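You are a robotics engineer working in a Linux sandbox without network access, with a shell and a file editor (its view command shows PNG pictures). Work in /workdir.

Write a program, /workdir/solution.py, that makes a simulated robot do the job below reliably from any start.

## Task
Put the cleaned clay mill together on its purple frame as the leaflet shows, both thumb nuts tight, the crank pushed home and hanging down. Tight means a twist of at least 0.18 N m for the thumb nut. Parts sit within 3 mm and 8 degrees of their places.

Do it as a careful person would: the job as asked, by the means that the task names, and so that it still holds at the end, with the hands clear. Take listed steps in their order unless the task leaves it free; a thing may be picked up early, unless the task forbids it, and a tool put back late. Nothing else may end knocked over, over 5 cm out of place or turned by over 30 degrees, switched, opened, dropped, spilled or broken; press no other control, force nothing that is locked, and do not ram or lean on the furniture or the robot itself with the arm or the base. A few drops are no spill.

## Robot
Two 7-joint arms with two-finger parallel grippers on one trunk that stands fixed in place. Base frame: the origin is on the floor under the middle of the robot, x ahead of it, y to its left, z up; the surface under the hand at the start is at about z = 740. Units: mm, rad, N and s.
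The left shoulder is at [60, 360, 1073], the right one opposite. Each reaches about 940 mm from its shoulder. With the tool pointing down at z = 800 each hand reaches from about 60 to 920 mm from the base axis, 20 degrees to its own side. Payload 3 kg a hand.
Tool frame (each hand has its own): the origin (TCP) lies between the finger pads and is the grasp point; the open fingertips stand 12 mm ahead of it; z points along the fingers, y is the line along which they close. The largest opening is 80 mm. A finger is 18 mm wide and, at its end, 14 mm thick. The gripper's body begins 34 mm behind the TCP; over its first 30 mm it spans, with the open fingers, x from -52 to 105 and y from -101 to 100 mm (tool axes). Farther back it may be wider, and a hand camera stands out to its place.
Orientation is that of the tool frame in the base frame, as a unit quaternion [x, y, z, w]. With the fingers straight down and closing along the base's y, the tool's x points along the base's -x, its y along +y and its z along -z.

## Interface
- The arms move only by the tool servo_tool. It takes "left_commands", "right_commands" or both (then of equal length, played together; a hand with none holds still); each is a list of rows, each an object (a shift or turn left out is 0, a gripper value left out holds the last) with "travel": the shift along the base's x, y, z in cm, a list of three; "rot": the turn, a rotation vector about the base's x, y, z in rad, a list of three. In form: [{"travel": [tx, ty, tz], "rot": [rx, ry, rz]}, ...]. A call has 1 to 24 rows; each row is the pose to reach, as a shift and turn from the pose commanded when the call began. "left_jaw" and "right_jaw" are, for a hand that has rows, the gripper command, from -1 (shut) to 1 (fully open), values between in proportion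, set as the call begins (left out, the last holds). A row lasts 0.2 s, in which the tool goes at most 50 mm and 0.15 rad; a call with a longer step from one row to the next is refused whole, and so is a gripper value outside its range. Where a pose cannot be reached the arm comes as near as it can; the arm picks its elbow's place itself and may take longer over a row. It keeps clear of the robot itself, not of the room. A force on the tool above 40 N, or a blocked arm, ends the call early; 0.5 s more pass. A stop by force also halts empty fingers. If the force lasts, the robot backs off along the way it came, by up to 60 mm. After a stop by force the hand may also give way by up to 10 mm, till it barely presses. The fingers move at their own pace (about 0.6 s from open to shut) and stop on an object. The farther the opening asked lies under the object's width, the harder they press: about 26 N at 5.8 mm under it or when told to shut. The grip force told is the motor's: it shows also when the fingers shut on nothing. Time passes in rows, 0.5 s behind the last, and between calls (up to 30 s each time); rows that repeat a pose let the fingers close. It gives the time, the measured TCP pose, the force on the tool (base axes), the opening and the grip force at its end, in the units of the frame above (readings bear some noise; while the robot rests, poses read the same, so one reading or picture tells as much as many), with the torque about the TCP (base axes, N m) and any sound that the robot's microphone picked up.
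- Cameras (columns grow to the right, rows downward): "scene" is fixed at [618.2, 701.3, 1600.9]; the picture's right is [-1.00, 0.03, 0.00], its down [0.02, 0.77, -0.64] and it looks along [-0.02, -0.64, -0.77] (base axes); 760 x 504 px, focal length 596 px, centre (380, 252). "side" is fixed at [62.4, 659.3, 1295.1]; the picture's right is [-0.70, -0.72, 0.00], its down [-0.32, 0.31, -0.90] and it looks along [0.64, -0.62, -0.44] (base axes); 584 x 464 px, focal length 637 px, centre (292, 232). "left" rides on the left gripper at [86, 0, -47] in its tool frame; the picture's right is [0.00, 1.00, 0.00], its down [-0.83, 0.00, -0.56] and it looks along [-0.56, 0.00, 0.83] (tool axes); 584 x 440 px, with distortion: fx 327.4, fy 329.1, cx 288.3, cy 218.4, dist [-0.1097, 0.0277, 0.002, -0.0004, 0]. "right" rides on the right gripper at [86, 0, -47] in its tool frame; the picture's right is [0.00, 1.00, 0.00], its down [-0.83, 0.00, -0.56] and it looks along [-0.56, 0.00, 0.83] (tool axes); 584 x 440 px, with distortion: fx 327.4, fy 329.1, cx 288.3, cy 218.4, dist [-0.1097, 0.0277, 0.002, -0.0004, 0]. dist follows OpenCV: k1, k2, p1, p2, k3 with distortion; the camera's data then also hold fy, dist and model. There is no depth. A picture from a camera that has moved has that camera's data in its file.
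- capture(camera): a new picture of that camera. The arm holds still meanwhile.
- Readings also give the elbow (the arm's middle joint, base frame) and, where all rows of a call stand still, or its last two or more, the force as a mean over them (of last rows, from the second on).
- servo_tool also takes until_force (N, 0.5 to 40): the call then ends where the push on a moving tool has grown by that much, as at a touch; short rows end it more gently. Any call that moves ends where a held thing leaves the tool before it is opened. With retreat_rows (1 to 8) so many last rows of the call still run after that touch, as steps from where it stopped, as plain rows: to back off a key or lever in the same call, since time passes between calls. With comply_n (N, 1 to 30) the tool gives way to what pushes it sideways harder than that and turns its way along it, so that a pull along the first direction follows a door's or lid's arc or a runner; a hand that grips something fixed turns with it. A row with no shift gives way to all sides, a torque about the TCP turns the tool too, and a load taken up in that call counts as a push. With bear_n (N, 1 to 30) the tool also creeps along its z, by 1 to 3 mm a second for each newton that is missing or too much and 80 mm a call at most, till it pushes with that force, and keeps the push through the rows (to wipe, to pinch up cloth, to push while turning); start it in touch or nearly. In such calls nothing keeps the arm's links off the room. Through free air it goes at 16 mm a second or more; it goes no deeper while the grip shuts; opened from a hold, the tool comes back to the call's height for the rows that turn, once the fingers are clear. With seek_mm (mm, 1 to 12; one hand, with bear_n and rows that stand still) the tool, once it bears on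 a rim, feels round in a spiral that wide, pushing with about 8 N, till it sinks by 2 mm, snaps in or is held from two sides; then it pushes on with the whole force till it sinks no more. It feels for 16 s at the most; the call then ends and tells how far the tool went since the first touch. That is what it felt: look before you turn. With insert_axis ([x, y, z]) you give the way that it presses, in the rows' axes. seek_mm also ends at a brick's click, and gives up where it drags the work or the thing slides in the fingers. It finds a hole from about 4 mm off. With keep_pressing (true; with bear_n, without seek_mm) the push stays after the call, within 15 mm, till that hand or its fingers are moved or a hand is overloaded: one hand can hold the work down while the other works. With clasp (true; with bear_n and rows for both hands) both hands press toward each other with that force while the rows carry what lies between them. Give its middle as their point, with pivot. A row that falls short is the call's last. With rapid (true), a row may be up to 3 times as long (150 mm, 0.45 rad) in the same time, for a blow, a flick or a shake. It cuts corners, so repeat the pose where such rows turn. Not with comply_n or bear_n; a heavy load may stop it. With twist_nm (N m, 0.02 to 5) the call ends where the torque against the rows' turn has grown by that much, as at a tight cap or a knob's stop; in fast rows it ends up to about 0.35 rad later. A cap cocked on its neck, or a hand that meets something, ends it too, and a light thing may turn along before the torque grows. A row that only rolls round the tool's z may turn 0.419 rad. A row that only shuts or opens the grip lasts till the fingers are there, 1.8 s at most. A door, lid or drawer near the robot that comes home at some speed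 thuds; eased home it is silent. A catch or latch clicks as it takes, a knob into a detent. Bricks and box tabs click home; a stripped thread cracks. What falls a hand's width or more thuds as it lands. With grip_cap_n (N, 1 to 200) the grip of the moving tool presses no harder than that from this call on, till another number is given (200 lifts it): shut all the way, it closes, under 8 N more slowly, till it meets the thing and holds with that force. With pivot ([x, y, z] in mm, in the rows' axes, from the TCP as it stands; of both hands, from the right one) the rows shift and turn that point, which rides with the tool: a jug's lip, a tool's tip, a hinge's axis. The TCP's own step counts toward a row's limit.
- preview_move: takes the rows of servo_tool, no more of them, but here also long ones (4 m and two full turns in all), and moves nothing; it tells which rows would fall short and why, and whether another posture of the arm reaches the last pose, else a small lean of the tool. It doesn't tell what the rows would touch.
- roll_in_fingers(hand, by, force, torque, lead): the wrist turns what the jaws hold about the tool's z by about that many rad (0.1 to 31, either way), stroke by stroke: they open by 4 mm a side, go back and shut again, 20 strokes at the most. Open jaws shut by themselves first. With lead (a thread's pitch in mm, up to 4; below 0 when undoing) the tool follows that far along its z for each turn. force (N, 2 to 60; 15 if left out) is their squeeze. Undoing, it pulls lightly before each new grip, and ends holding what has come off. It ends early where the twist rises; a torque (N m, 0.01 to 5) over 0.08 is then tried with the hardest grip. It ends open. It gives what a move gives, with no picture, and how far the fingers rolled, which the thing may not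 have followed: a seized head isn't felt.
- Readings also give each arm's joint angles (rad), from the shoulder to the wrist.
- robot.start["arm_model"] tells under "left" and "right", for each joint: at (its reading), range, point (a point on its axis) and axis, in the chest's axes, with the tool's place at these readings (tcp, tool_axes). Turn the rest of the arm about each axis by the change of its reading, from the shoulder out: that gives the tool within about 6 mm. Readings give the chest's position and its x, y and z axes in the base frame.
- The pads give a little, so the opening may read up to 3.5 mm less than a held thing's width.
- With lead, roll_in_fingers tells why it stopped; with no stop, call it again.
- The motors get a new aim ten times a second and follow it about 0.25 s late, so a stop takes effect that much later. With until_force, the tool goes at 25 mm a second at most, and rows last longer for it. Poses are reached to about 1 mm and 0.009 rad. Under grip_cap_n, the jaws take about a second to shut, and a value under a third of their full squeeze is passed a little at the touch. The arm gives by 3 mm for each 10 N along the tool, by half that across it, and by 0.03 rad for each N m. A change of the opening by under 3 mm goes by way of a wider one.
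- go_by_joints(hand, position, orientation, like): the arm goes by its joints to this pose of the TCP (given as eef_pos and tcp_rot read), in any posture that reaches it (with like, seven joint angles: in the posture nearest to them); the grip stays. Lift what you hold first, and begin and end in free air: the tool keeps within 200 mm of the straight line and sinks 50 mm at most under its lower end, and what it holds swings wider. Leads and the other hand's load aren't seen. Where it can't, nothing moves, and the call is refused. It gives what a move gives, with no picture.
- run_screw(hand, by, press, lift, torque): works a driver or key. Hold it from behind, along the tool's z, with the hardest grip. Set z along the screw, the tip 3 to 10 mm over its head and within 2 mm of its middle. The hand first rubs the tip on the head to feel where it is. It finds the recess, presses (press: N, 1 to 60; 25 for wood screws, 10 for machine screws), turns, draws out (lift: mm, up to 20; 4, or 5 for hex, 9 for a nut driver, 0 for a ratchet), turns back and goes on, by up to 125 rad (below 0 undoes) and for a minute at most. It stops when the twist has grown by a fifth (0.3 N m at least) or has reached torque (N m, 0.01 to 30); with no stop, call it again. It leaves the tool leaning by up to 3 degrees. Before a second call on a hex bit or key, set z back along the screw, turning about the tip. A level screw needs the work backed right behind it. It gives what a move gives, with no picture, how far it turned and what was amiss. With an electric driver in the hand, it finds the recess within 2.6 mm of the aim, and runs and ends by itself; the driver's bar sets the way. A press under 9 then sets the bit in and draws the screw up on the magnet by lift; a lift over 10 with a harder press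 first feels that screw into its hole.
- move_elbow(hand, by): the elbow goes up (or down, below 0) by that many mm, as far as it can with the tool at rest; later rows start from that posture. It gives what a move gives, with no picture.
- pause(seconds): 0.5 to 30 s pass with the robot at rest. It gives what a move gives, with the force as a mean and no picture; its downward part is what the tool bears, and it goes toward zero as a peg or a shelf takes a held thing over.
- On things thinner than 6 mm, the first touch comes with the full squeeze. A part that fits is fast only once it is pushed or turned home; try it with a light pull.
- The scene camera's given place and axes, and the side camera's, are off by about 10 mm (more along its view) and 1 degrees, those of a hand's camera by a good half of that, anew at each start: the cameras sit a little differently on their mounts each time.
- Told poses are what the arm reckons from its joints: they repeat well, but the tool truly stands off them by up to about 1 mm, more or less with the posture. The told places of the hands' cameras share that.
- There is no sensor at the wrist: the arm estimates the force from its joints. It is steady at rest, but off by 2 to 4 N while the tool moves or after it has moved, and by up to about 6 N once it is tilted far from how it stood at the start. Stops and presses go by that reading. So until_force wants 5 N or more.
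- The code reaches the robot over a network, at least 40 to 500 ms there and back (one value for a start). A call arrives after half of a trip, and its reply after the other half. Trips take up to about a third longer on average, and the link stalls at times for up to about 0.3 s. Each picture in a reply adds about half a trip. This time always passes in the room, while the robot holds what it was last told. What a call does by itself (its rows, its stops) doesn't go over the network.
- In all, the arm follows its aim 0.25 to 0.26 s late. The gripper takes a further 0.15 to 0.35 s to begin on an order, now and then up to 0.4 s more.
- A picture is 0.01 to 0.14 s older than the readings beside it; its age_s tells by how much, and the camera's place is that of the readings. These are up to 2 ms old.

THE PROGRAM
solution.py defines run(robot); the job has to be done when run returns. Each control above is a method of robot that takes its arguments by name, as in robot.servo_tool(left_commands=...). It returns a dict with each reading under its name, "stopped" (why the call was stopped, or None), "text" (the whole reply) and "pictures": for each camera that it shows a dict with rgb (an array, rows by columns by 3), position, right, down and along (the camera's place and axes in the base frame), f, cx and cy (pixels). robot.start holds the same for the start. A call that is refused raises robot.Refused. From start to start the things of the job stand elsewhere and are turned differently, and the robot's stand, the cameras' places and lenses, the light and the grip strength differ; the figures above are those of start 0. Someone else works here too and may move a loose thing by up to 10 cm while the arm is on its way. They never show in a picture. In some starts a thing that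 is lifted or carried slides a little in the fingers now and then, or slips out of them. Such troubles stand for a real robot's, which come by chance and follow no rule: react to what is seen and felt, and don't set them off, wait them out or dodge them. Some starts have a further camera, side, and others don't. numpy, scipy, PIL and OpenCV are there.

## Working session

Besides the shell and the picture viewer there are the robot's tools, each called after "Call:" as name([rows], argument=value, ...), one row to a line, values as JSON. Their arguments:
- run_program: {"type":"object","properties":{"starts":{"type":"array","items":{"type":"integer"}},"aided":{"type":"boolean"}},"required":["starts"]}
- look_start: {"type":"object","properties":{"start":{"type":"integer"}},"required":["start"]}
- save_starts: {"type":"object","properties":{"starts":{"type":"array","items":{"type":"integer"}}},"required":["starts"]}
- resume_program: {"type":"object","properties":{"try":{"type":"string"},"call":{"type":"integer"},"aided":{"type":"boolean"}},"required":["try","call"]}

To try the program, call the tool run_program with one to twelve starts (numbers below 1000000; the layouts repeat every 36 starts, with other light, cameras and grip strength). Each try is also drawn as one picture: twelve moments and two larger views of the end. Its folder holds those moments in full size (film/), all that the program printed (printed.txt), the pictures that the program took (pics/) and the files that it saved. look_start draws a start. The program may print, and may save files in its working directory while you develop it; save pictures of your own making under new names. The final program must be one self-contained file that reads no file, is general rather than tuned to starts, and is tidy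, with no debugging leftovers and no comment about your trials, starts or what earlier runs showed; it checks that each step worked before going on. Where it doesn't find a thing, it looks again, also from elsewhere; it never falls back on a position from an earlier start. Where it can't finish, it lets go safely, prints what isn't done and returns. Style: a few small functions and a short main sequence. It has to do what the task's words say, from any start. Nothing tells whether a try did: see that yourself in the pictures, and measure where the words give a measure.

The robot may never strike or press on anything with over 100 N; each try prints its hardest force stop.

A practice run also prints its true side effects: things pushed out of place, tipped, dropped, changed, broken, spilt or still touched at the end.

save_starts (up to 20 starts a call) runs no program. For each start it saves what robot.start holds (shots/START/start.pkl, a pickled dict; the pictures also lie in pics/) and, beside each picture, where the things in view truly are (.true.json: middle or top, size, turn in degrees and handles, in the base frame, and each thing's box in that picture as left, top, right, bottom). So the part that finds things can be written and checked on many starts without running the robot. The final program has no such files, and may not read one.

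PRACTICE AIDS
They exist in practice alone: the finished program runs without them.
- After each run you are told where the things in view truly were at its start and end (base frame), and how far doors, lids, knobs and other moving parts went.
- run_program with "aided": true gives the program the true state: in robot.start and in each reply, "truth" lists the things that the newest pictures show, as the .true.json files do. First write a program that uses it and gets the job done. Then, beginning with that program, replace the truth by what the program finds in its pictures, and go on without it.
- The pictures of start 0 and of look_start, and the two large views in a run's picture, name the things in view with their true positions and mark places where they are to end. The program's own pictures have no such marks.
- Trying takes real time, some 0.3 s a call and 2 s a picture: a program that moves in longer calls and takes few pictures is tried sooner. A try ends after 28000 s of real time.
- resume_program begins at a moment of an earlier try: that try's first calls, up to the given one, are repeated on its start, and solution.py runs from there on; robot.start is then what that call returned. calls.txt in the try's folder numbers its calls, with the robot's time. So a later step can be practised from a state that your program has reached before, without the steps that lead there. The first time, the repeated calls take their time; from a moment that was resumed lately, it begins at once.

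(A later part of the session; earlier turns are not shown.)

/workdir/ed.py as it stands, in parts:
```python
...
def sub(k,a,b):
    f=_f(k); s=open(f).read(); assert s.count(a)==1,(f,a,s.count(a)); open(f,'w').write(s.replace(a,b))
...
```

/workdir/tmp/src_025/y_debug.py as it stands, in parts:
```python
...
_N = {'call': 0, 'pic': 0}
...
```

```bash
cd /workdir && cat src/f_*.py src/g_*.py
```

```text
# ---------------------------------------------------------------- choosing grips

HOVER = 55.0
IMPOSSIBLE = 50.0


class Grip:
    """A tool pose on a part, with the pads at a point or slid ahead of it.

    Fingers that come down askew turn the part as they shut: pose is the grip before that, hold after.
    A leaning hand dips no deeper than an upright one, unless it has to hold a round part by its middle.
    """

    def __init__(self, point, width, yaw, numbers, limits, axes=np.eye(4), centred=False, plumb=False, extra=0):
        self.remake = lambda change: Grip(point, width, yaw, np.clip(numbers + change, *limits), limits,
                                          axes, centred, plumb, extra)
        pitch, roll, slide, skew = numbers
        sin, cos = (wave(np.radians(np.abs([pitch, roll, skew]))) for wave in (np.sin, np.cos))
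        self.width, self.opening = width, (width + 11 + 10 * sin[2]) / cos[2]
        lift = 0 if centred else 9 * sin[0] + (self.opening / 2 + 14.5) * sin[1] - 8.4 * (1 - cos[0] * cos[1])
        self.pose, self.hold = (axes @ shift(*point) @ turn(Z, heading) @ hand_pose((slide, 0, lift), 0, pitch, lean)
                                @ shift(z=-PAD) for heading, lean in ((yaw + skew, roll), (yaw, roll * centred)))
        self.back = Z if plumb else -self.pose[:3, 2]
        self.cost = np.abs(numbers) @ (1 / 40, 1 / 30, 1 / 60, 1 / 9) + extra

    def off(self, distance):
        """The tool's pose so far back on its way in."""
        return shift(*distance * self.back) @ self.pose


def grips(point, width, yaws, pitches=(0,), rolls=(0,), slides=(0,), skews=(0,), **manner):
    table = np.array(list(itertools.product(pitches, rolls, slides, skews)))
    return [Grip(point, width, yaw, row, (table.min(0), table.max(0)), **manner) for yaw in yaws for row in table]


# fitting: grips to put a part in with. fetching: grips that only move it. laid: how to set it down for a fitting grip.
# turns: its ways of sitting, with their costs. It goes in against the way out, starting entry mm off its seat.
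# tipped: how to set it down, if it was found on its side, so that it settles the right way up.
Method = namedtuple("Method", "fitting fetching laid turns out entry tipped", defaults=[[]])
ALONG, ACROSS, ANY_WAY = (90, -90), (0, 180), range(0, 360, 30)
LEANS = (0, 7, -7, 15, -15, -25, -35, -48)
EITHER_END = [(turn(Z, yaw), 0) for yaw in ACROSS]
X_UP, X_DOWN, Y_UP, Z_DOWN = turn(Y, 90), turn(Y, -90), turn(X, -90), turn(Y, 180)
CRANK_SIDES = ((-1, X_DOWN), (1, X_UP))
METHODS = {
    "tray": Method(
        [grip for plumb in (False, True) for grip in grips((0, 0, 8), 58, ALONG, (-26,), (0,), (-16,), plumb=plumb)],
        grips((0, 0, 3), 58, ALONG, LEANS, slides=(0, -55, 55))
        + grips((0, 0, 8), 58, ALONG, (-22, -28), (0,), (-8, -22), plumb=True)
        + [grip for end in (-71, 71) for grip in grips((0, end, 2), 2.5, ACROSS, LEANS, (0, -15, 15), (0, -13, 13))],
        [shift(z=9)], EITHER_END, Z, 40),
    "roller": Method(
        grips((0, 0, 0), 25, ALONG, rolls=(0, -5, 5, -10, 10, -15, 15), slides=(-4,), centred=True),
        grips((0, 0, 0), 25, ALONG, (0, -15), (0, -15, 15, -35, 35), (0, -15, 15, -30, 30), centred=True),
        [shift(z=12.4) @ turn(Y, roll) for roll in (0, -15, 15, -35, 35)],
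        [(turn(Y, roll) @ end, abs(roll) / 80) for roll in range(-65, 66, 5) for end, _ in EITHER_END], Z, 24),
    "scraper": Method(
        grips((0, 0, 14), 4, ALONG, (0, -15, -30), slides=(0, -15, 15)),
        grips((0, 0, 7.4), 45, ALONG, (0, -15, -30), slides=(-72, -45, -20, 20, 45, 72), axes=X_UP)
        + grips((0, 0, 17), 4, ALONG, (0, -20, 20), slides=(-60, -45, 45, 60)),
        [shift(z=22.5)], EITHER_END, Z, 48),
    "cover": Method(
        grips((0, 0, 5.2), 22, ACROSS, LEANS[:7], slides=(0, -20, 20)),
        grips((0, 0, 5.2), 22, ACROSS, LEANS, (0, -4, 4), (0, -25, 25, -46, 46))
        + [grip for x in (-30, 0, 30)
           for grip in grips((x, 0, 5.2), 22, ACROSS, (0, -18, 18, -32), skews=(-40, -28, -15, 15, 28, 40))]
        + grips((0, 0, 6), 10, ACROSS, LEANS, slides=(0, -40, 40), axes=Y_UP),
        [shift(z=5)], EITHER_END, Z, 22, [shift(z=16.5) @ turn(X, 90 + lean) for lean in (-32, 32)]),
    "nut": Method(
        grips((0, 0, 3), 27, ANY_WAY),
        grips((0, 0, 2.5), 27, range(0, 360, 15), LEANS, (0, -8, 8))
        + [grip for leans, extra in ((LEANS[-1:], 0), (LEANS[:-1], 12))
           for grip in grips((0, 0, 2.5), 27, ANY_WAY, leans, axes=Z_DOWN, extra=extra)
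           + grips((-2.5, 0, 0), 27, ACROSS, leans, axes=X_UP, centred=True, extra=extra)],
        [shift(z=8)], [(turn(Z, yaw), 0) for yaw in ANY_WAY], Z, 13, [shift(z=10.5) @ turn(Y, -17)]),
    "crank": Method(
        [grip for side, axes in CRANK_SIDES for grip in grips((60 * side, -41, 1.5), 17, (90,), (20,), axes=axes)],
        [grip for side, axes in CRANK_SIDES for grip in grips((60 * side, -34, 1.5), 17, ALONG, LEANS, axes=axes)
         + grips((30 * side, -9.5, 3), 6.5, ACROSS, LEANS, axes=axes)],
        [shift(z=8.8) @ inverse(axes) for _, axes in CRANK_SIDES], [(axes, 0) for _, axes in CRANK_SIDES], -Y, 27)}


def strain(arm, moves, openings, cloud):
    """How tight a fit each move, given as a few tool poses, is for the arm."""
    moves, openings = np.asarray(moves), np.broadcast_to(openings, len(moves))
    total = 1e4 * (moves[:, 0, 2, 2] > 0.3)
    for tools in moves.swapaxes(0, 1):
        left = np.flatnonzero(total < IMPOSSIBLE + 20)
        if len(left):
            room, spare = arm.room(tools[left], openings[left], cloud)
            tight = 3 * np.exp(-room / 4) + 3 * np.exp(-spare / 0.2) + IMPOSSIBLE * ((room < 0.2) | (spare < 0.01))
            total[left] = np.maximum(total[left], tight)
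    for pose in arm.balked:
        total += 30 * np.exp(-abs((moves[:, 0] - pose) * (60, 60, 60, 1)).max((1, 2)) / 12)
    return total + arm.unrest * RANDOM.random(len(total))


def cost_to_pick(arm, options, pose, cloud):
    moves = [[pose @ grip.off(back) for back in (0, 20, HOVER)] + [shift(z=30) @ pose @ grip.pose] for grip in options]
    return strain(arm, moves, [grip.opening for grip in options], cloud) + [grip.cost for grip in options]


def cheapest(options, costs_of, vary):
    """The cheapest option and its cost; where all are dear, small changes of the best ones are tried too."""
    options, costs = list(options), costs_of(options)
    for scale in (3, 3, 2, 2, 1, 1, 0.5):
        if 2.5 < costs.min() < 2000:
            options += [vary(options[i], scale) for i in np.repeat(costs.argsort()[:10], 6)]
            costs = np.r_[costs, costs_of(options[len(costs):])]
    return options[costs.argmin()], costs.min()


def best_grip(arm, options, pose, cloud):
    return cheapest(options, lambda some: cost_to_pick(arm, some, pose, cloud),
                    lambda grip, scale: grip.remake(scale * RANDOM.normal(0, (2, 1, 4, 3))))


def best_turn(arm, hold, opening, seat, cloud):
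    """The easiest of the ways in which a part, held like that, may sit in its seat, and its cost."""
    method = METHODS[seat.name]
    moves = [[arm.frame @ shift(*off * method.out) @ seat.pose @ turned @ hold for off in (seat.release, method.entry)]
             for turned, _ in method.turns]
    costs = strain(arm, moves, opening, cloud) + [cost for _, cost in method.turns]
    return seat.pose @ method.turns[costs.argmin()][0], costs.min()


def plan_fitting(place, parts, seat):
    """The part, arm and grip that fill a seat most easily, or None if no part can go straight in."""
    method, plans = METHODS[seat.name], []
    for part, arm in itertools.product(parts, place.arms):
        costs, cloud = cost_to_pick(arm, method.fitting, part.pose, place.cloud()), place.cloud(part)
        carry = np.linalg.norm((place.frame @ seat.pose - part.pose)[:3, 3]) / 400
        order = [(costs[i] + carry, method.fitting[i]) for i in costs.argsort() if costs[i] < IMPOSSIBLE]
        totals = ((cost + best_turn(arm, grip.hold, grip.width + 4, seat, cloud)[1], part, arm, grip)
                  for cost, grip in order)
        plans += itertools.islice((plan for plan in totals if plan[0] < IMPOSSIBLE), 4)
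    return min(plans, key=lambda plan: plan[0])[1:] if plans else None


def upright_grips(part):
    """Grips from above on a part that does not lie flat on the table, across whatever of it comes between the fingers."""
    level, options = shift(*-part.pose[:3, 3]) @ part.pose, []
    if abs(level[2, :3]).max() > 0.98 and part.pose[2, 3] < TABLE + 35:
        return []
    for yaw, height in itertools.product(range(0, 360, 15), (1, 6, 10)):
        x, y, z = apply(turn(Z, -yaw) @ level, part.kind.shape.skin).T
        across = y[(abs(x) < 9) & (z > height - 8)]
        if len(across) and np.ptp(across) < 50 and z.max() > height:
            options += grips(apply(turn(Z, yaw), (0, (across.min() + across.max()) / 2, height)), np.ptp(across), (yaw,),
                             (0, -20), axes=inverse(level), extra=3 + height / 2 + np.ptp(y) / 5)
    return options


def plan_fetching(place, parts):
    """The part, arm and grip with which one of the parts is most easily picked up at all, or None."""
    method, cloud = METHODS[parts[0].kind.name], place.cloud()
    *plan, cost = min(((part, arm, *best_grip(arm, method.fetching + method.fitting + upright_grips(part), part.pose, cloud))
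                       for part, arm in itertools.product(parts, place.arms)), key=lambda plan: plan[3])
    return plan if cost < IMPOSSIBLE else None


def best_touch(arm, ridge, way, cloud):
    """The tool pose and opening with which a fingertip on a part's ridge best draws it along a way, and their cost."""
    low, high = np.array([(0, -200, -45, -30, 0), (1, 200, 45, 30, 80)])

    def tool(share, yaw, pitch, roll, opening):
        return (hand_pose(ridge[0] + share * (ridge[1] - ridge[0]), yaw, pitch, roll)
                @ shift(-9 * np.sign(pitch), (opening / 2 + 14) * np.sign(roll), -12))

    def costs_of(options):
        tools = np.array([tool(*numbers) for numbers in options])
        moves = np.stack([tools, tools @ shift(z=-HOVER), *(shift(*way * step / 3) @ tools for step in (3, 2, 1))], 1)
        stubbing = ramp(tools[:, :3, 2] @ unit(way), 0.1, 0.5)
        return strain(arm, moves, np.array(options)[:, 4], cloud) + 15 * stubbing + np.abs(options) @ (0, 0, 0.02, 0.03, 0.03)

    numbers, cost = cheapest(RANDOM.uniform(low, high, (1200, 5)), costs_of,
                             lambda one, scale: np.clip(one + scale * RANDOM.normal(0, (0.04, 3, 2, 2, 6)), low, high))
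    return tool(*numbers), numbers[4], cost


def ways_out(place, part):
    """The straight ways along which a part can slide, those first that end where it is easiest to pick up."""
    skin, cloud = apply(part.pose, part.kind.shape.skin), place.cloud(part)
    others, options = cKDTree(cloud), METHODS[part.kind.name].fetching[::4]
    least, ways = min(others.query(skin)[0].min() - 1, 6), []
    for step in circle(0, Z, 10, 24)[0]:
        count = next((n for n in range(13) if others.query(skin + (n + 1) * step)[0].min() < least), 13)
        ways += [count * step] * (count > 2)
    return sorted(ways, key=lambda way: min(cost_to_pick(arm, options, shift(*0.85 * way) @ part.pose, cloud).min()
                                            for arm in place.arms))


def plan_dragging(place, part):
    """The arm, its tool pose and opening, and the way with which a fingertip draws a part out of a tight spot, or None."""
    skin, cloud = apply(part.pose, part.kind.shape.skin), place.cloud(part) + 3 * Z
    top = skin[skin[:, 2] > skin[:, 2].max() - 1]
    lengthwise = np.linalg.svd(top - top.mean(0))[2][0]
    lengthwise *= max(np.ptp(top @ lengthwise) / 2 - 12, 0)
    ridge = top.mean(0) - lengthwise, top.mean(0) + lengthwise
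    for way, share in itertools.product(ways_out(place, part)[:5], (1, 0.5, 0.25)):
        *plan, cost = min(((arm, *best_touch(arm, ridge, share * way, cloud)) for arm in place.arms), key=lambda one: one[3])
        if cost < IMPOSSIBLE:
            return (*plan, share * way)
    return None


# ---------------------------------------------------------------- taking and putting

# How far a part may be expected to sit off its grip without having slid: mm and degrees, in the tool's axes.
GIVE = {"roller": (1, 0.6, 0.4, 0.3, 0.2, 0.5), "scraper": (1, 0.6, 2, 0.5, 2, 0.5), "crank": (1, 0.6, 1, 1, 0.5, 0.7)}


def close_on(arm, part, grip):
    """Goes in from the hovering pose and shuts the fingers on a part. After balked tries, a shallower hold will do."""
    goal = part.pose @ grip.pose
    on_table = lowest(fingers(grip.opening), goal) < TABLE + 1.3
    arm.move(part.pose @ grip.off(HOVER - 10))
    short = arm.feel(shift(z=2.5 * on_table) @ goal)
    if short < min(2.5 + 3 * len(arm.balked), 9):
        if on_table:
            arm.follow(arm.line(arm.aim, shift(z=-3) @ goal, 6), until_force=8)
        if on_table or short > 2.5:
            arm.follow([shift(z=0.7) @ arm.tool])
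        arm.set_jaws(0)
    if arm.empty or abs(arm.opening - grip.width) > 5:
        arm.balked.append(goal)
        arm.set_jaws(grip.opening)
        arm.move(part.pose @ grip.off(HOVER), speed=80)
        raise part.lose(part.pose, "was not between the fingers")
    arm.part, arm.grip, arm.held, arm.misses, part.pose = part, grip, inverse(grip.hold), 0, None


def take(place, part, arm, grip):
    """Picks a part up, after a last look at it."""
    place.travel(arm, part.pose @ grip.off(HOVER), grip.opening)
    place.confirm(part, arm.look())
    close_on(arm, part, grip)
    arm.move(shift(z=30) @ arm.aim, speed=40)
    see_load(place, arm, [arm.look()])


def drag(place, part, arm, touch, opening, way):
    """Slides a part towards the open, under a fingertip."""
    place.travel(arm, touch @ shift(z=-HOVER), opening)
    arm.feel(shift(z=-2) @ touch, speed=15)
    pressing = shift(z=arm.tool[2, 3] - touch[2, 3] - 2.5) @ touch
    arm.follow([pressing, *arm.line(pressing, shift(*way) @ pressing, 25)], until_force=16)
    arm.move(arm.aim @ shift(z=-HOVER), speed=60)
    part.lose(shift(*way / 2) @ part.pose)


def get_at(place, parts):
    """Picks one of the parts up anyhow, or else drags it towards the open; returns whether either could be done."""
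    plan = plan_fetching(place, parts)
    if plan:
        take(place, *plan)
        return True
    for part in parts:
        plan = plan_dragging(place, part)
        if plan:
            drag(place, part, *plan)
            return True
    return False


def see_load(place, arm, views):
    """Finds how the held part sits in the fingers, where it may have sunk or turned. The first view is the arm's own.

    A guess has to fit clearly better than the plain grip, and counts for less the fewer of its edges would show.
    """
    kind, tool, screens = arm.part.kind, views[0].tool, place.screens()
    if arm.empty:
        raise Trouble(f"the {kind.name} slipped out of the fingers")
    pads = tool @ shift(z=PAD)
    guesses = [(tool @ inverse(arm.grip.hold), GIVE.get(kind.name, (1, 0.6, 2, 0.3, 0.3, 0.5)))]
    guesses += [(shift(z=-sunk) @ pivoted(tool @ arm.held, turn(Y, angle), pads), (2, 0.6, 4, 0.4, 5.4, 0.4))
                for sunk in (0, 6) for angle in (0, -8, 8, -20, 20)]
    poses, supports = zip(*(refine(views, kind.shape, *guess, COARSE, screens, pads) for guess in guesses))
    edges = np.array([sum(view.edges_in_sight(kind.shape, pose, screens) for view in views) for pose in poses]) + 1
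    ratings = (np.square(supports) - 0.17 * np.sign(range(len(poses)))) * np.minimum(edges / edges[0], 1)
    arm.held = inverse(tool) @ poses[ratings.argmax()]


def let_go(arm, pose, play=7):
    """Opens the hand on a part that now has that pose, and draws back."""
    arm.set_jaws(max(arm.opening, arm.grip.width + play))
    arm.part.pose, arm.part = pose, None
    clear = arm.aim @ shift(z=-8)
    arm.move(clear, shift(z=45) @ clear, speed=60)


def free_spots(place, arm, lies):
    """Poses on the open table, in the lies and in reach of both hands, for the part that an arm holds; the easiest first."""
    if not lies:
        return []
    cloud = place.cloud()
    needed = np.where(cloud[:, 2] > TABLE + 30, 130, np.linalg.norm(arm.part.kind.shape.skin, axis=1).max() + 30)
    spots = np.array(list(itertools.product(range(410, 640, 20), range(-240, 241, 20))))
    space = np.array([(np.linalg.norm(cloud[:, :2] - spot, axis=1) - needed).min() for spot in spots])
    spots = spots[np.argsort(np.linalg.norm(spots - (540, -80 * arm.inward), axis=1) / 10 - np.minimum(space, 10))[:3]]
    poses = [shift(*spot, TABLE) @ turn(Z, yaw) @ lie for spot in spots for yaw in ANY_WAY for lie in lies]
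    tools = [pose @ inverse(arm.held) for pose in poses]
    costs = strain(arm, [[tool] for tool in tools], arm.grip.opening, cloud)
    costs += [abs(arm.heading(tool)[0] - 50 * arm.inward) / 200 for tool in tools]
    return [poses[i] for i in costs.argsort() if costs[i] < IMPOSSIBLE]


def lowered(arm, tool):
    """How the held part lies when a hand that is turned like that has brought it down to the table."""
    tool = shift(*-(tool @ arm.held)[:3, 3]) @ tool
    bottom = min(lowest(arm.part.kind.shape.bounds, tool @ arm.held), lowest(fingers(arm.grip.opening), tool))
    return shift(z=2 - bottom) @ tool @ arm.held


def put_aside(place, arm):
    """Sets the held part down on the open table: ready for fitting if that can be, else as the hand has it."""
    part, kind, method = arm.part, arm.part.kind, METHODS[arm.part.kind.name]
    for lies in (method.laid, method.tipped, [lowered(arm, arm.aim)], [lowered(arm, DOWN)]):
        spots = free_spots(place, arm, lies)
        if spots:
            break
    else:
        raise Trouble(f"there is no room to set the {kind.name} down")
    ready, seat = spots[:36] if lies is method.laid else [], place.open_seats(kind.name)[0]
    spot = next((spot for spot in ready if plan_fitting(place, [Part(kind, spot)], seat)), spots[0])
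    place.travel(arm, shift(z=30) @ spot @ inverse(arm.held))
    arm.feel(spot @ inverse(arm.held), speed=18)
    let_go(arm, spot, 10)
    if not ready:
        part.lose(spot)


def plan_handover(place, giver):
    """A pose low over the table for the held part and a fitting grip for the other hand there, or None."""
    taker, hand, cloud = place.other(giver), cKDTree(giver.skin(inverse(giver.held))), place.cloud() + 25 * Z
    apart = {grip: min(hand.query(taker.skin(grip.pose, grip.opening))[0].min(), 40)
             for grip in METHODS[giver.part.kind.name].fitting}
    turns = np.array([twist([0, 0, 0, *rot]) for rot in Rotation.random(4000, random_state=0).as_rotvec()])
    for grip in sorted((grip for grip in apart if apart[grip] > 3), key=lambda grip: 12 * grip.cost - apart[grip]):
        holds = ((giver, inverse(giver.held), giver.opening), (taker, grip.pose, grip.opening))
        askew = -sum((turns @ hold)[:, :3, 2] @ (0.3, arm.inward, -0.8) for arm, hold, _ in holds)
        poses, costs = zip(*((shift(x, y, TABLE + z) @ turns[i], askew[i] + (z - x) / 100) for i in askew.argsort()[:60]
                             for x in (470, 520) for y in (-50, 50) for z in (110, 170, 240)))
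        strains = sum(strain(arm, [[pose @ hold, pose @ hold @ shift(z=-2 * HOVER)] for pose in poses], opening, cloud)
                      for arm, hold, opening in holds)
        if strains.min() < IMPOSSIBLE:
            return poses[np.argmin(strains + costs)], grip
    return None


def hand_over(place, giver, meeting, grip):
    """Passes the held part to the other hand, which takes it from another side."""
    taker, part = place.other(giver), giver.part
    place.travel(giver, meeting @ inverse(giver.held))
    place.travel(taker, meeting @ grip.off(2 * HOVER), grip.opening)
    see_load(place, giver, [giver.look(), taker.look()])
    stopped = giver.move(meeting @ inverse(giver.held), speed=60)
    if stopped or taker.feel(meeting @ grip.off(HOVER)) > 3 or giver.empty:
        raise Trouble(f"the hands could not meet to pass the {part.kind.name}")
    part.pose = giver.tool @ giver.held
    place.confirm(part, taker.look(), (3, 3, 3, 2, 2, 2))
    close_on(taker, part, grip)
    giver.set_jaws(giver.grip.opening)
    giver.part = None
    giver.move(giver.aim @ shift(z=-2 * HOVER), speed=100)
    see_load(place, taker, [taker.look()])


def get_hold(place, seat):
    """Gets a loose part into a hand in such a way that it can go into a seat. Returns the arm and how it will sit."""
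    method = METHODS[seat.name]
    for _ in range(8):
        arm = place.holder
        if arm is None:
            parts = found(place, seat.name)
            plan = plan_fitting(place, parts, seat)
            if plan:
                take(place, *plan)
            elif not get_at(place, parts):
                raise parts[0].lose(parts[0].pose, "lies where no hand can get at it")
            continue
        sitting, cost = best_turn(arm, inverse(arm.held), arm.grip.width + 2, seat, place.cloud())
        if arm.grip in method.fitting and cost < IMPOSSIBLE + 5 and arm.misses < 3:
            return arm, sitting
        awkward = seat.name != "tray" and not free_spots(place, arm, method.laid + method.tipped)
        handover = awkward and plan_handover(place, arm)
        if handover:
            hand_over(place, arm, *handover)
        else:
            put_aside(place, arm)
    raise Trouble(f"the {seat.name} could not be taken in a fitting way")


def found(place, *names):
    """The parts of some kinds that lie about, after looking for those that are lost."""
    parts = [part for part in place.loose(*names) if all(part is not arm.part for arm in place.arms)]
    for part in parts:
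        if part.pose is None:
            locate(place, part)
    return parts
```

```bash
cd /workdir && cat src/h_*.py; cat src/y_debug.py src/z_try.py src/z_drop.py tmp/cfg.py
```

```text
# ---------------------------------------------------------------- the steps of the leaflet

TIGHT, THREAD = 0.18, 1.0


def line_up(place, arm, target):
    """Brings the held part to a pose in the frame's axes, judging both by the same pictures.

    A hand sees its own scraper only edge on, so the other hand watches that from the front.
    """
    place.travel(arm, arm.frame @ shift(*14 * METHODS[arm.part.kind.name].out) @ target @ inverse(arm.held))
    watchers = [arm]
    if arm.part.kind.name == "scraper":
        watchers.append(place.other(arm))
        watchers[1].move(looking(apply(place.frame, (target[0, 3], 0, 112)), 350, 15 * watchers[1].inward, 20), opening=80)
    for _ in range(4):
        views = [place.look_at_mill(watcher) for watcher in watchers]
        see_load(place, arm, views)
        goal = arm.tool @ inverse(views[0].tool) @ place.frame @ target @ inverse(arm.held)
        settled = arm.part.kind.shape.apart(goal @ arm.held, arm.aim @ arm.held) < 0.8
        arm.follow(arm.line(arm.aim, goal, 30))
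        if settled:
            break
    return watchers


def insert(place, arm, sitting, seat):
    """Eases the held part into its seat. It circles a little at the mouth, so that no end stays caught on a rim."""
    kind, method = arm.part.kind, METHODS[seat.name]
    watchers = line_up(place, arm, shift(*method.entry * method.out) @ sitting)
    if best_turn(arm, inverse(arm.held), arm.grip.width + 2, seat, place.cloud())[1] > IMPOSSIBLE + 5:
        raise Trouble(f"the {kind.name} has slid too far in the fingers")
    entry, held, out = arm.aim, arm.held, arm.frame[:3, :3] @ method.out
    sway = np.tile(circle(0, out, 1.1, 7)[0], (3, 1)) * np.minimum(np.arange(20, -1, -1) / 3, 1)[:, None]
    caught = arm.follow([shift(*side - depth * out) @ entry for side, depth in zip(sway, np.linspace(1.5, 7.5, 21))],
                        until_force=14)
    slotted = kind.name in ("roller", "scraper")
    if slotted:
        see_load(place, arm, [place.look_at_mill(watcher) for watcher in watchers])
        caught = caught or kind.shape.apart(held, arm.held) > 3.5
    if caught or arm.feel(shift(*(seat.release - method.entry) * out) @ entry, 8, 15) > (5 if slotted else 2.5):
        arm.move(entry, speed=30)
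        arm.misses += 1
        raise Trouble(f"the {kind.name} did not go in")


def wrench(arm, nut):
    """Turns the nut on in small steps with a hard grip, till its lobes begin to pry the fingers apart.

    Returns the twist at the end, as the drop of the reading when the fingers open: that is free of the reading's drift.
    """
    arm.set_jaws(0, grip_cap_n=32)
    if not 24 < arm.opening < 30:
        arm.set_jaws(38, grip_cap_n=200)
        raise nut.lose(arm.tool, "has left its stud")
    narrowest, twists = arm.opening, [arm.torque] * 3
    while len(twists) < 38 and arm.opening < narrowest + 0.35 and np.mean(twists[-3:]) < twists[0] + 3 * TIGHT:
        arm.servo([arm.aim @ turn(Z, 1.6)] * 2)
        narrowest = min(narrowest, arm.opening)
        twists.append(arm.torque)
    arm.set_jaws(38, grip_cap_n=200)
    return np.mean(twists[-3:]) - arm.torque


def screw_down(place, arm, nut, seat):
    """Starts the nut on its thread, runs it down and makes it well past tight."""
    grip, height = METHODS["nut"].fitting[0], seat.release + 0.7 if arm.part else 0
    down = arm.frame @ best_turn(arm, grip.pose, grip.opening, seat, place.cloud())[0] @ grip.pose
    if arm.part:
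        down = shift(*(down - arm.aim)[:3, 3]) @ hand_pose(arm.aim[:3, 3], arm.heading(arm.aim)[0])
        nut.pose, arm.part = place.frame @ seat.pose, None
    else:
        place.travel(arm, shift(z=30) @ down, grip.opening)
        arm.feel(down)
    margins = itertools.chain((1.6, 1.5, 1.4), itertools.repeat(1.25))
    for stint in range(10):
        stopped = arm.roll(by=31 if stint and height else 3, force=15, torque=1.3 * TIGHT, lead=THREAD)
        height = max(height - THREAD * abs(arm.readings["fingers rolled"]) / (2 * np.pi), 0)
        arm.move(shift(z=height) @ down, speed=30)
        if stopped or not height:
            arm.move(arm.aim @ turn(Z, -10 - 17 * stint % 45))
            if wrench(arm, nut) > next(margins) * TIGHT:
                return arm.move(shift(z=50) @ arm.aim, speed=60)
    raise Trouble("the thumb nut does not get tight")


def hang_crank(place, arm, seat):
    """Swings the crank down in loose fingers, lets it hang, and pushes its hub home with the fingertips."""
    axle = arm.frame[:3, 1]
    push = arm.frame @ hand_pose(apply(seat.pose, -15.7 * Y), 90, 30) @ shift(9, 0, -12)
    if arm.part:
        spoke = -60 * (arm.tool @ arm.held)[:3, 2]
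        swing = [turn(np.sign(np.cross(spoke, axle)[2]) * axle, angle) for angle in range(4, 61, 4)]
        arm.set_jaws(0, grip_cap_n=5)
        arm.follow([shift(*apply(swung, spoke) - spoke) @ arm.aim for swung in swing], until_force=12)
        arm.set_jaws(80, grip_cap_n=200)
        arm.part.pose, arm.part = place.frame @ seat.pose, None
        arm.move(shift(*-35 * axle) @ arm.aim, speed=40)
    else:
        place.travel(arm, shift(*-40 * axle) @ push)
    arm.move(shift(*-40 * axle) @ push, shift(*-22 * axle) @ push, speed=80, opening=0)
    arm.feel(shift(*3.5 * axle) @ push, 12, 12)
    arm.move(shift(*-25 * axle) @ push, speed=40)


def sits(kind, pose, due, tolerance=2.5):
    """Whether a part's middle is within the tolerance of where it is due, and the part is turned as it should be."""
    middle = (kind.shape.bounds[:, 0].min(0) + kind.shape.bounds[:, 1].max(0)) / 2
    angle = min(np.linalg.norm(gap(pose @ same, due)[1]) for same in kind.symmetries)
    return np.linalg.norm(apply(pose, middle) - apply(due, middle)) < tolerance and angle < np.radians(6)


def check_seat(place, arm, part, seat):
    """Looks at the mill, from more sides while in doubt, to see that a part sits in its seat."""
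    kind, due, screens = part.kind, place.frame @ seat, place.screens(part)
    middle = apply(place.frame, (0, seat[1, 3], max(seat[2, 3], 60)))
    for looker, yaw in itertools.product((arm, place.other(arm)), (10, 60)):
        stand = looking(middle, 230, yaw * looker.inward, 55)
        if looker.postures([stand])[1][0] > 0.15:
            place.travel(looker, stand, 80)
            views = [place.look_at_mill(looker)]
            pose, support = refine(views, kind.shape, due, SNUG, FINE[1:], screens)
            support *= filled(views, kind.shape, pose, kind.colour, screens, 1)
            if support > 0.22 + shows_through(views[0], kind.shape, pose, place.frame, screens) and sits(kind, pose, due):
                part.pose, part.seated = due, True
                return
    raise part.lose(due, "does not sit in its place")


def fill(place, seat):
    """Puts a part into its seat, unless one is in already, makes it fast and checks it."""
    due, slack = place.frame @ seat.pose, {"tray": 0, "nut": 7, "crank": 18}.get(seat.name, 2.5)
    part = next((part for part in found(place, seat.name) if sits(part.kind, part.pose, due, slack)), None)
    arm = place.arms[int(seat.pose[1, 3] <= 0)]
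    if part is None:
        arm, sitting = get_hold(place, seat)
        part = arm.part
        insert(place, arm, sitting, seat)
    if seat.name == "nut":
        screw_down(place, arm, part, seat)
    elif seat.name == "crank":
        hang_crank(place, arm, seat)
    elif arm.part:
        let_go(arm, due)
    check_seat(place, arm, part, seat.pose)


def hemmed_in(place, part):
    """Whether the filled mill would keep the hands from a part."""
    mill = [apply(place.frame @ seat.pose, one.kind.shape.skin) for seat in SEATS for one in place.loose(seat.name)[:1]]
    method, cloud = METHODS[part.kind.name], np.vstack([place.cloud(), *mill])
    return all(cost_to_pick(arm, options, part.pose, cloud).min() > 4
               for options in (method.fitting, method.fetching) for arm in place.arms)


def fetch_early(place):
    """Moves hemmed-in parts to the open table. Dragging waits till the tray is out of the way."""
    if place.holder:
        put_aside(place, place.holder)
    for part in place.loose("cover", "nut"):
        for _ in range(5):
            found(place, part.kind.name)
            due = hemmed_in(place, part) and (not place.loose("tray") or plan_fetching(place, [part]))
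            if not (due and get_at(place, [part])):
                break
            if place.holder:
                put_aside(place, place.holder)


def regroup(place):
    """After a mishap: notes what has slipped out, and lifts the empty hands clear of whatever may lie about."""
    for arm in place.arms:
        if arm.part and (arm.empty or arm.opening > arm.grip.width + 6):
            arm.part.lose(arm.tool)
            arm.part = None
        rise = 20 if arm.part else max(TABLE + 240 - arm.aim[2, 3], 0)
        if rise and arm.move(shift(z=rise) @ arm.aim) == "out of reach":
            with suppress(Trouble):
                arm.unwind(hand_pose((480, -300 * arm.inward, TABLE + 300), 40 * arm.inward))


def persist(step, place, *details):
    """Runs a step, and runs it again after a mishap, more and more differently."""
    for mishaps in range(12):
        for arm in place.arms:
            arm.unrest, arm.balked = np.clip(mishaps - 1, 0, 4), arm.balked[-4:] if mishaps else []
        try:
            return step(place, *details)
        except Trouble as trouble:
            print(f"{trouble}; trying again")
            regroup(place)
    raise Trouble("too many mishaps in one step")


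def withdraw(place):
    """Sets down whatever is still held and takes both hands away."""
    for arm in sorted(place.arms, key=lambda arm: arm.part is None):
        if arm.part:
            put_aside(place, arm)
        place.park(arm)


def run(robot):
    place = Workplace(robot)
    try:
        persist(survey, place)
        for index, seat in enumerate(SEATS):
            if index < 2:
                with suppress(Trouble):
                    persist(fetch_early, place)
            persist(fill, place, seat)
    except Trouble as trouble:
        print(f"giving up: {trouble}. Not in place: {', '.join(p.kind.name for p in place.parts if not p.seated)}")
    with suppress(Trouble):
        persist(withdraw, place)


# ================================================================ DEBUG (dev only)
import pickle, time, os, traceback
np.set_printoptions(suppress=True, linewidth=200, precision=2)
_LOG = open('log.txt', 'w')
_N = {'call': 0, 'pic': 0}
def log(*a):
    print(*a, file=_LOG, flush=True)
def six(T):
    return np.r_[T[:3, 3], np.degrees(Rotation.from_matrix(T[:3, :3]).as_rotvec())].round(2)
class Spy:
    def __init__(self, robot):
        self.robot, self.start, self.Refused = robot, robot.start, robot.Refused
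    def __getattr__(self, name):
        def call(**k):
            _N['call'] += 1
            try: r = getattr(self.robot, name)(**k)
            except self.Refused as e: log('REFUSED', name, e); _N['call'] -= 1; raise
            if name == 'capture':
                _N['picture'] = r['pictures'][k['camera']]; _N['truth'] = r.get('truth'); return r
            h = k.get('hand') or ('left' if 'left_commands' in k else 'right')
            rows = k.get(h + '_commands')
            opts = {a: (round(b, 2) if isinstance(b, float) else b) for a, b in k.items() if 'commands' not in a}
            known = ('left_', 'right_', 'chest', 'time_s', 'text', 'pictures', 'truth', 'left joints', 'right joints')
            extra = {a: b for a, b in r.items() if not a.startswith(known) and b is not None and not a.startswith('stopped in')}
            log(f"#{_N['call']} t{r.get('time_s', 0):.0f} {h[0]}", name if not rows else f"{len(rows)}r {(np.array(rows[-1]['travel']) * 10).round(1)}", opts or '',
                '->', r.get(h + '_eef_pos'), 'F', r.get(h + '_contact_force'), 'M', r.get(h + '_wrist_torque'), 'o', r.get(h + '_opening'), r.get(h + '_grasp_force'), extra or '')
            with open('joints.pkl', 'ab') as f: pickle.dump((_N['call'], h, r.get(h + '_eef_pos'), r.get(h + '_tcp_rot'), r.get(h + '_joint angles')), f)
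            return r
        return call
_look = Arm.look
def _look2(self):
    v = _look(self); v.n = _N['call']
    pickle.dump(dict(arm=self.name, picture={k: x for k, x in _N['picture'].items()}, opening=self.opening, truth=_N['truth'], state=state(_N['place'], False)), open(f'v{v.n:03d}.pkl', 'wb'))
    t = _N['truth']; t = t['things'] if isinstance(t, dict) else t
    if t and self.part:
        me = (self.tool @ inverse(self.grip.hold))[:3, 3]
        c = [x for x in t if self.part.kind.name in x['name']]
        if c:
            x = min(c, key=lambda x: np.linalg.norm(x['centre'] - me))
            log(f"   v{v.n} TRUE {self.part.kind.name} in tool", ((x['centre'] - me) @ self.tool[:3, :3]).round(1), x['yaw'], x['tilt'], x['foot_top_z'])
    return v
Arm.look = _look2
_NAMES = {id(globals()[n]): n for n in 'FRAME TRAY ROLLER SCRAPER COVER NUT CRANK LEAFLET'.split()}
_refine = refine
def refine(views, shape, pose, *a, **k):
    p, s = _refine(views, shape, pose, *a, **k)
    if len(views) == 1 and hasattr(views[0], 'n'):
        v = views[0]; d = gap(pose, p)
        log(f"   v{v.n} {_NAMES.get(id(shape))} sup {s:.2f} moved", d[0], np.degrees(d[1]), 'at', p[:3, 3])
        c = inverse(v.pose) @ p; q = apply(c, shape.outline(inverse(c)[:3, 3])[0])
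        with open(f'o{v.n:03d}.pkl', 'ab') as f: pickle.dump((_NAMES.get(id(shape)), s, v.pixels(q[q[:, 2] > 5])), f)
    return p, s
def _pack(g):
    if g is None: return None
    for n, m in METHODS.items():
        if g in m.fitting: return (n, m.fitting.index(g))
    return {k: v for k, v in vars(g).items() if k != 'remake'}
def _unpack(g):
    if g is None: return None
    if isinstance(g, tuple): return METHODS[g[0]].fitting[g[1]]
    x = Grip.__new__(Grip); vars(x).update(g); return x
def state(place, full=True):
    return dict(arms=[{k: (place.parts.index(v) if k == 'part' and v is not None else _pack(v) if k == 'grip' else v) for k, v in vars(a).items() if k not in ('robot', 'readings')} for a in place.arms],
                parts=[{k: v for k, v in vars(p).items() if k != 'kind'} for p in place.parts], frame=place.frame,
                fixed=[p for _, p in place.fixed], clutter=place.clutter if full else None)
def checkpoint(place, name):
    pickle.dump((_N['call'], state(place)), open(f'c_{name}.pkl', 'wb')); log('=====', name, 'call', _N['call'], 'cpu %.0f' % time.process_time())
def restore(robot, file):
    _N['call'], s = pickle.load(open(file, 'rb'))
    place = Workplace.__new__(Workplace); readings = dict(robot.start)
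    place.parts = [Part(kind) for kind in KINDS for _ in range(kind.count)]
    for p, d in zip(place.parts, s['parts']): vars(p).update(d)
    place.arms = [Arm.__new__(Arm) for _ in range(2)]
    for a, d in zip(place.arms, s['arms']):
        vars(a).update(d, robot=robot, readings=readings); a.part = None if a.part is None else place.parts[a.part]; a.grip = _unpack(a.grip)
    place.frame, place.fixed, place.clutter = s['frame'], list(zip((LEAFLET_BULK, REST), s['fixed'])), s['clutter']
    _N['place'] = place
    return place


_OUT = []
_print = print
def print(*a, **k):
    if 'file' in k: return _print(*a, **k)
    log('PRINT', *a); _OUT.append(f'[{_N["call"]} ' + ' '.join(map(str, a)).replace('; trying again', '').replace('the ', '').replace('; commanded pose is now measured one', '')[:120] + ']')
_fill = fill
def fill(place, seat):
    name = seat.name; _fill(place, seat); k = sum(p.seated for p in place.parts); _OUT.append(name[:3]); checkpoint(place, str(k))
_survey = survey
def survey(place):
    _N['place'] = place; _survey(place); checkpoint(place, '0')
_find = Workplace.find
def _find2(self, part, views, *a, **k):
    r = _find(self, part, views, *a, **k); log('FIND', part.kind.name, [getattr(v, 'n', 0) for v in views][-8:], 'rating %.2f' % r, None if part.pose is None else six(part.pose)); return r
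Workplace.find = _find2
_locate = locate
def locate(place, part):
    checkpoint(place, f'lost{_N["call"]}'); return _locate(place, part)
_run = run
def finish():
    import resource; log('LIMIT', resource.getrlimit(resource.RLIMIT_AS), resource.getrlimit(resource.RLIMIT_CPU))
    _print(' '.join(_OUT), 'cpu %.0f rss %.0f' % (time.process_time(), resource.getrusage(0).ru_maxrss / 1024))
def run(robot):
    try: _run(Spy(robot))
    except Exception: log(traceback.format_exc()); _OUT.append('CRASH ' + traceback.format_exc()[-250:])
    finish()
_drag = drag
def drag(*a):
    _OUT.append(f'drag{_N["call"]}'); _drag(*a)
_hand_over = hand_over
def hand_over(*a):
    _OUT.append(f'pass{_N["call"]}'); _hand_over(*a)
_put_aside = put_aside
def put_aside(*a):
    _OUT.append(f'aside{_N["call"]}'); _put_aside(*a)


# dev only: let go of parts in mid-carry, to rehearse recovery. _DROPS maps kinds to how many drops.
_travel = Workplace.travel
def _travel2(self, arm, goal, opening=None):
    if 'rng' not in _N: _N['rng'] = np.random.default_rng(int(abs(self.arms[0].mount[0, 3]) * 1e6) + _SEED)
    rng = _N['rng']
    if not arm.part or not _DROPS.get(arm.part.kind.name) or rng.random() < _SKIP or getattr(arm.part, 'dropped', 0):
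        return _travel(self, arm, goal, opening)
    _DROPS[arm.part.kind.name] -= 1; arm.part.dropped = 1
    follow = arm.follow
    def cut(path, **k):
        del arm.follow
        n = rng.integers(1, len(path) + 1)
        follow(path[:n]); log('DROP', arm.part.kind.name, six(arm.tool @ arm.held))
        _OUT.append('DROP%s' % ((arm.tool @ arm.held - self.frame)[:3, 3].round().astype(int).tolist(),))
        arm.servo((path[n - 1:] + path[-1:] * 4)[1:5], arm.opening + 14); arm.set_jaws(0)
        return 'x'
    arm.follow = cut
    return _travel(self, arm, goal, opening)
Workplace.travel = _travel2
def persist(step, place, *details):
    for k in range(8):
        for arm in place.arms: arm.unrest, arm.balked = np.clip(k - 1, 0, 4), arm.balked[-4:] if k else []
        try: return step(place, *details)
        except Trouble as trouble:
            print(f"{trouble}".replace('arm was stopped on its way', 'stop')); regroup(place)
    _OUT.append('GAVEUP')
    if place.holder: put_aside(place, place.holder)
    for part in place.parts:
        if part.pose is None and not part.seated: part.seated = True
_DROPS=dict(tray=1,roller=2,scraper=2,cover=2,nut=2,crank=1); _SEED=3; _SKIP=0
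```

```bash
cd /workdir && python - <<'E'
from ed import *
sub('off.py',"    return place\ndef load","    place.background=([],[])\n    return place\ndef load")
sub('y',"    _N['place'] = place\n    return place","    _N['place'] = place; place.background = [], []\n    return place")
E
echo "_DROPS=dict(tray=1,roller=1,scraper=1,cover=1,nut=1,crank=1); _SEED=5; _SKIP=0" > tmp/cfg.py
./build.sh src/y_debug.py src/z_try.py; df -h /workdir | tail -1; du -sh runs
```

```text
/dev/vda        252G   12G   70G  15% /
11G	runs
```

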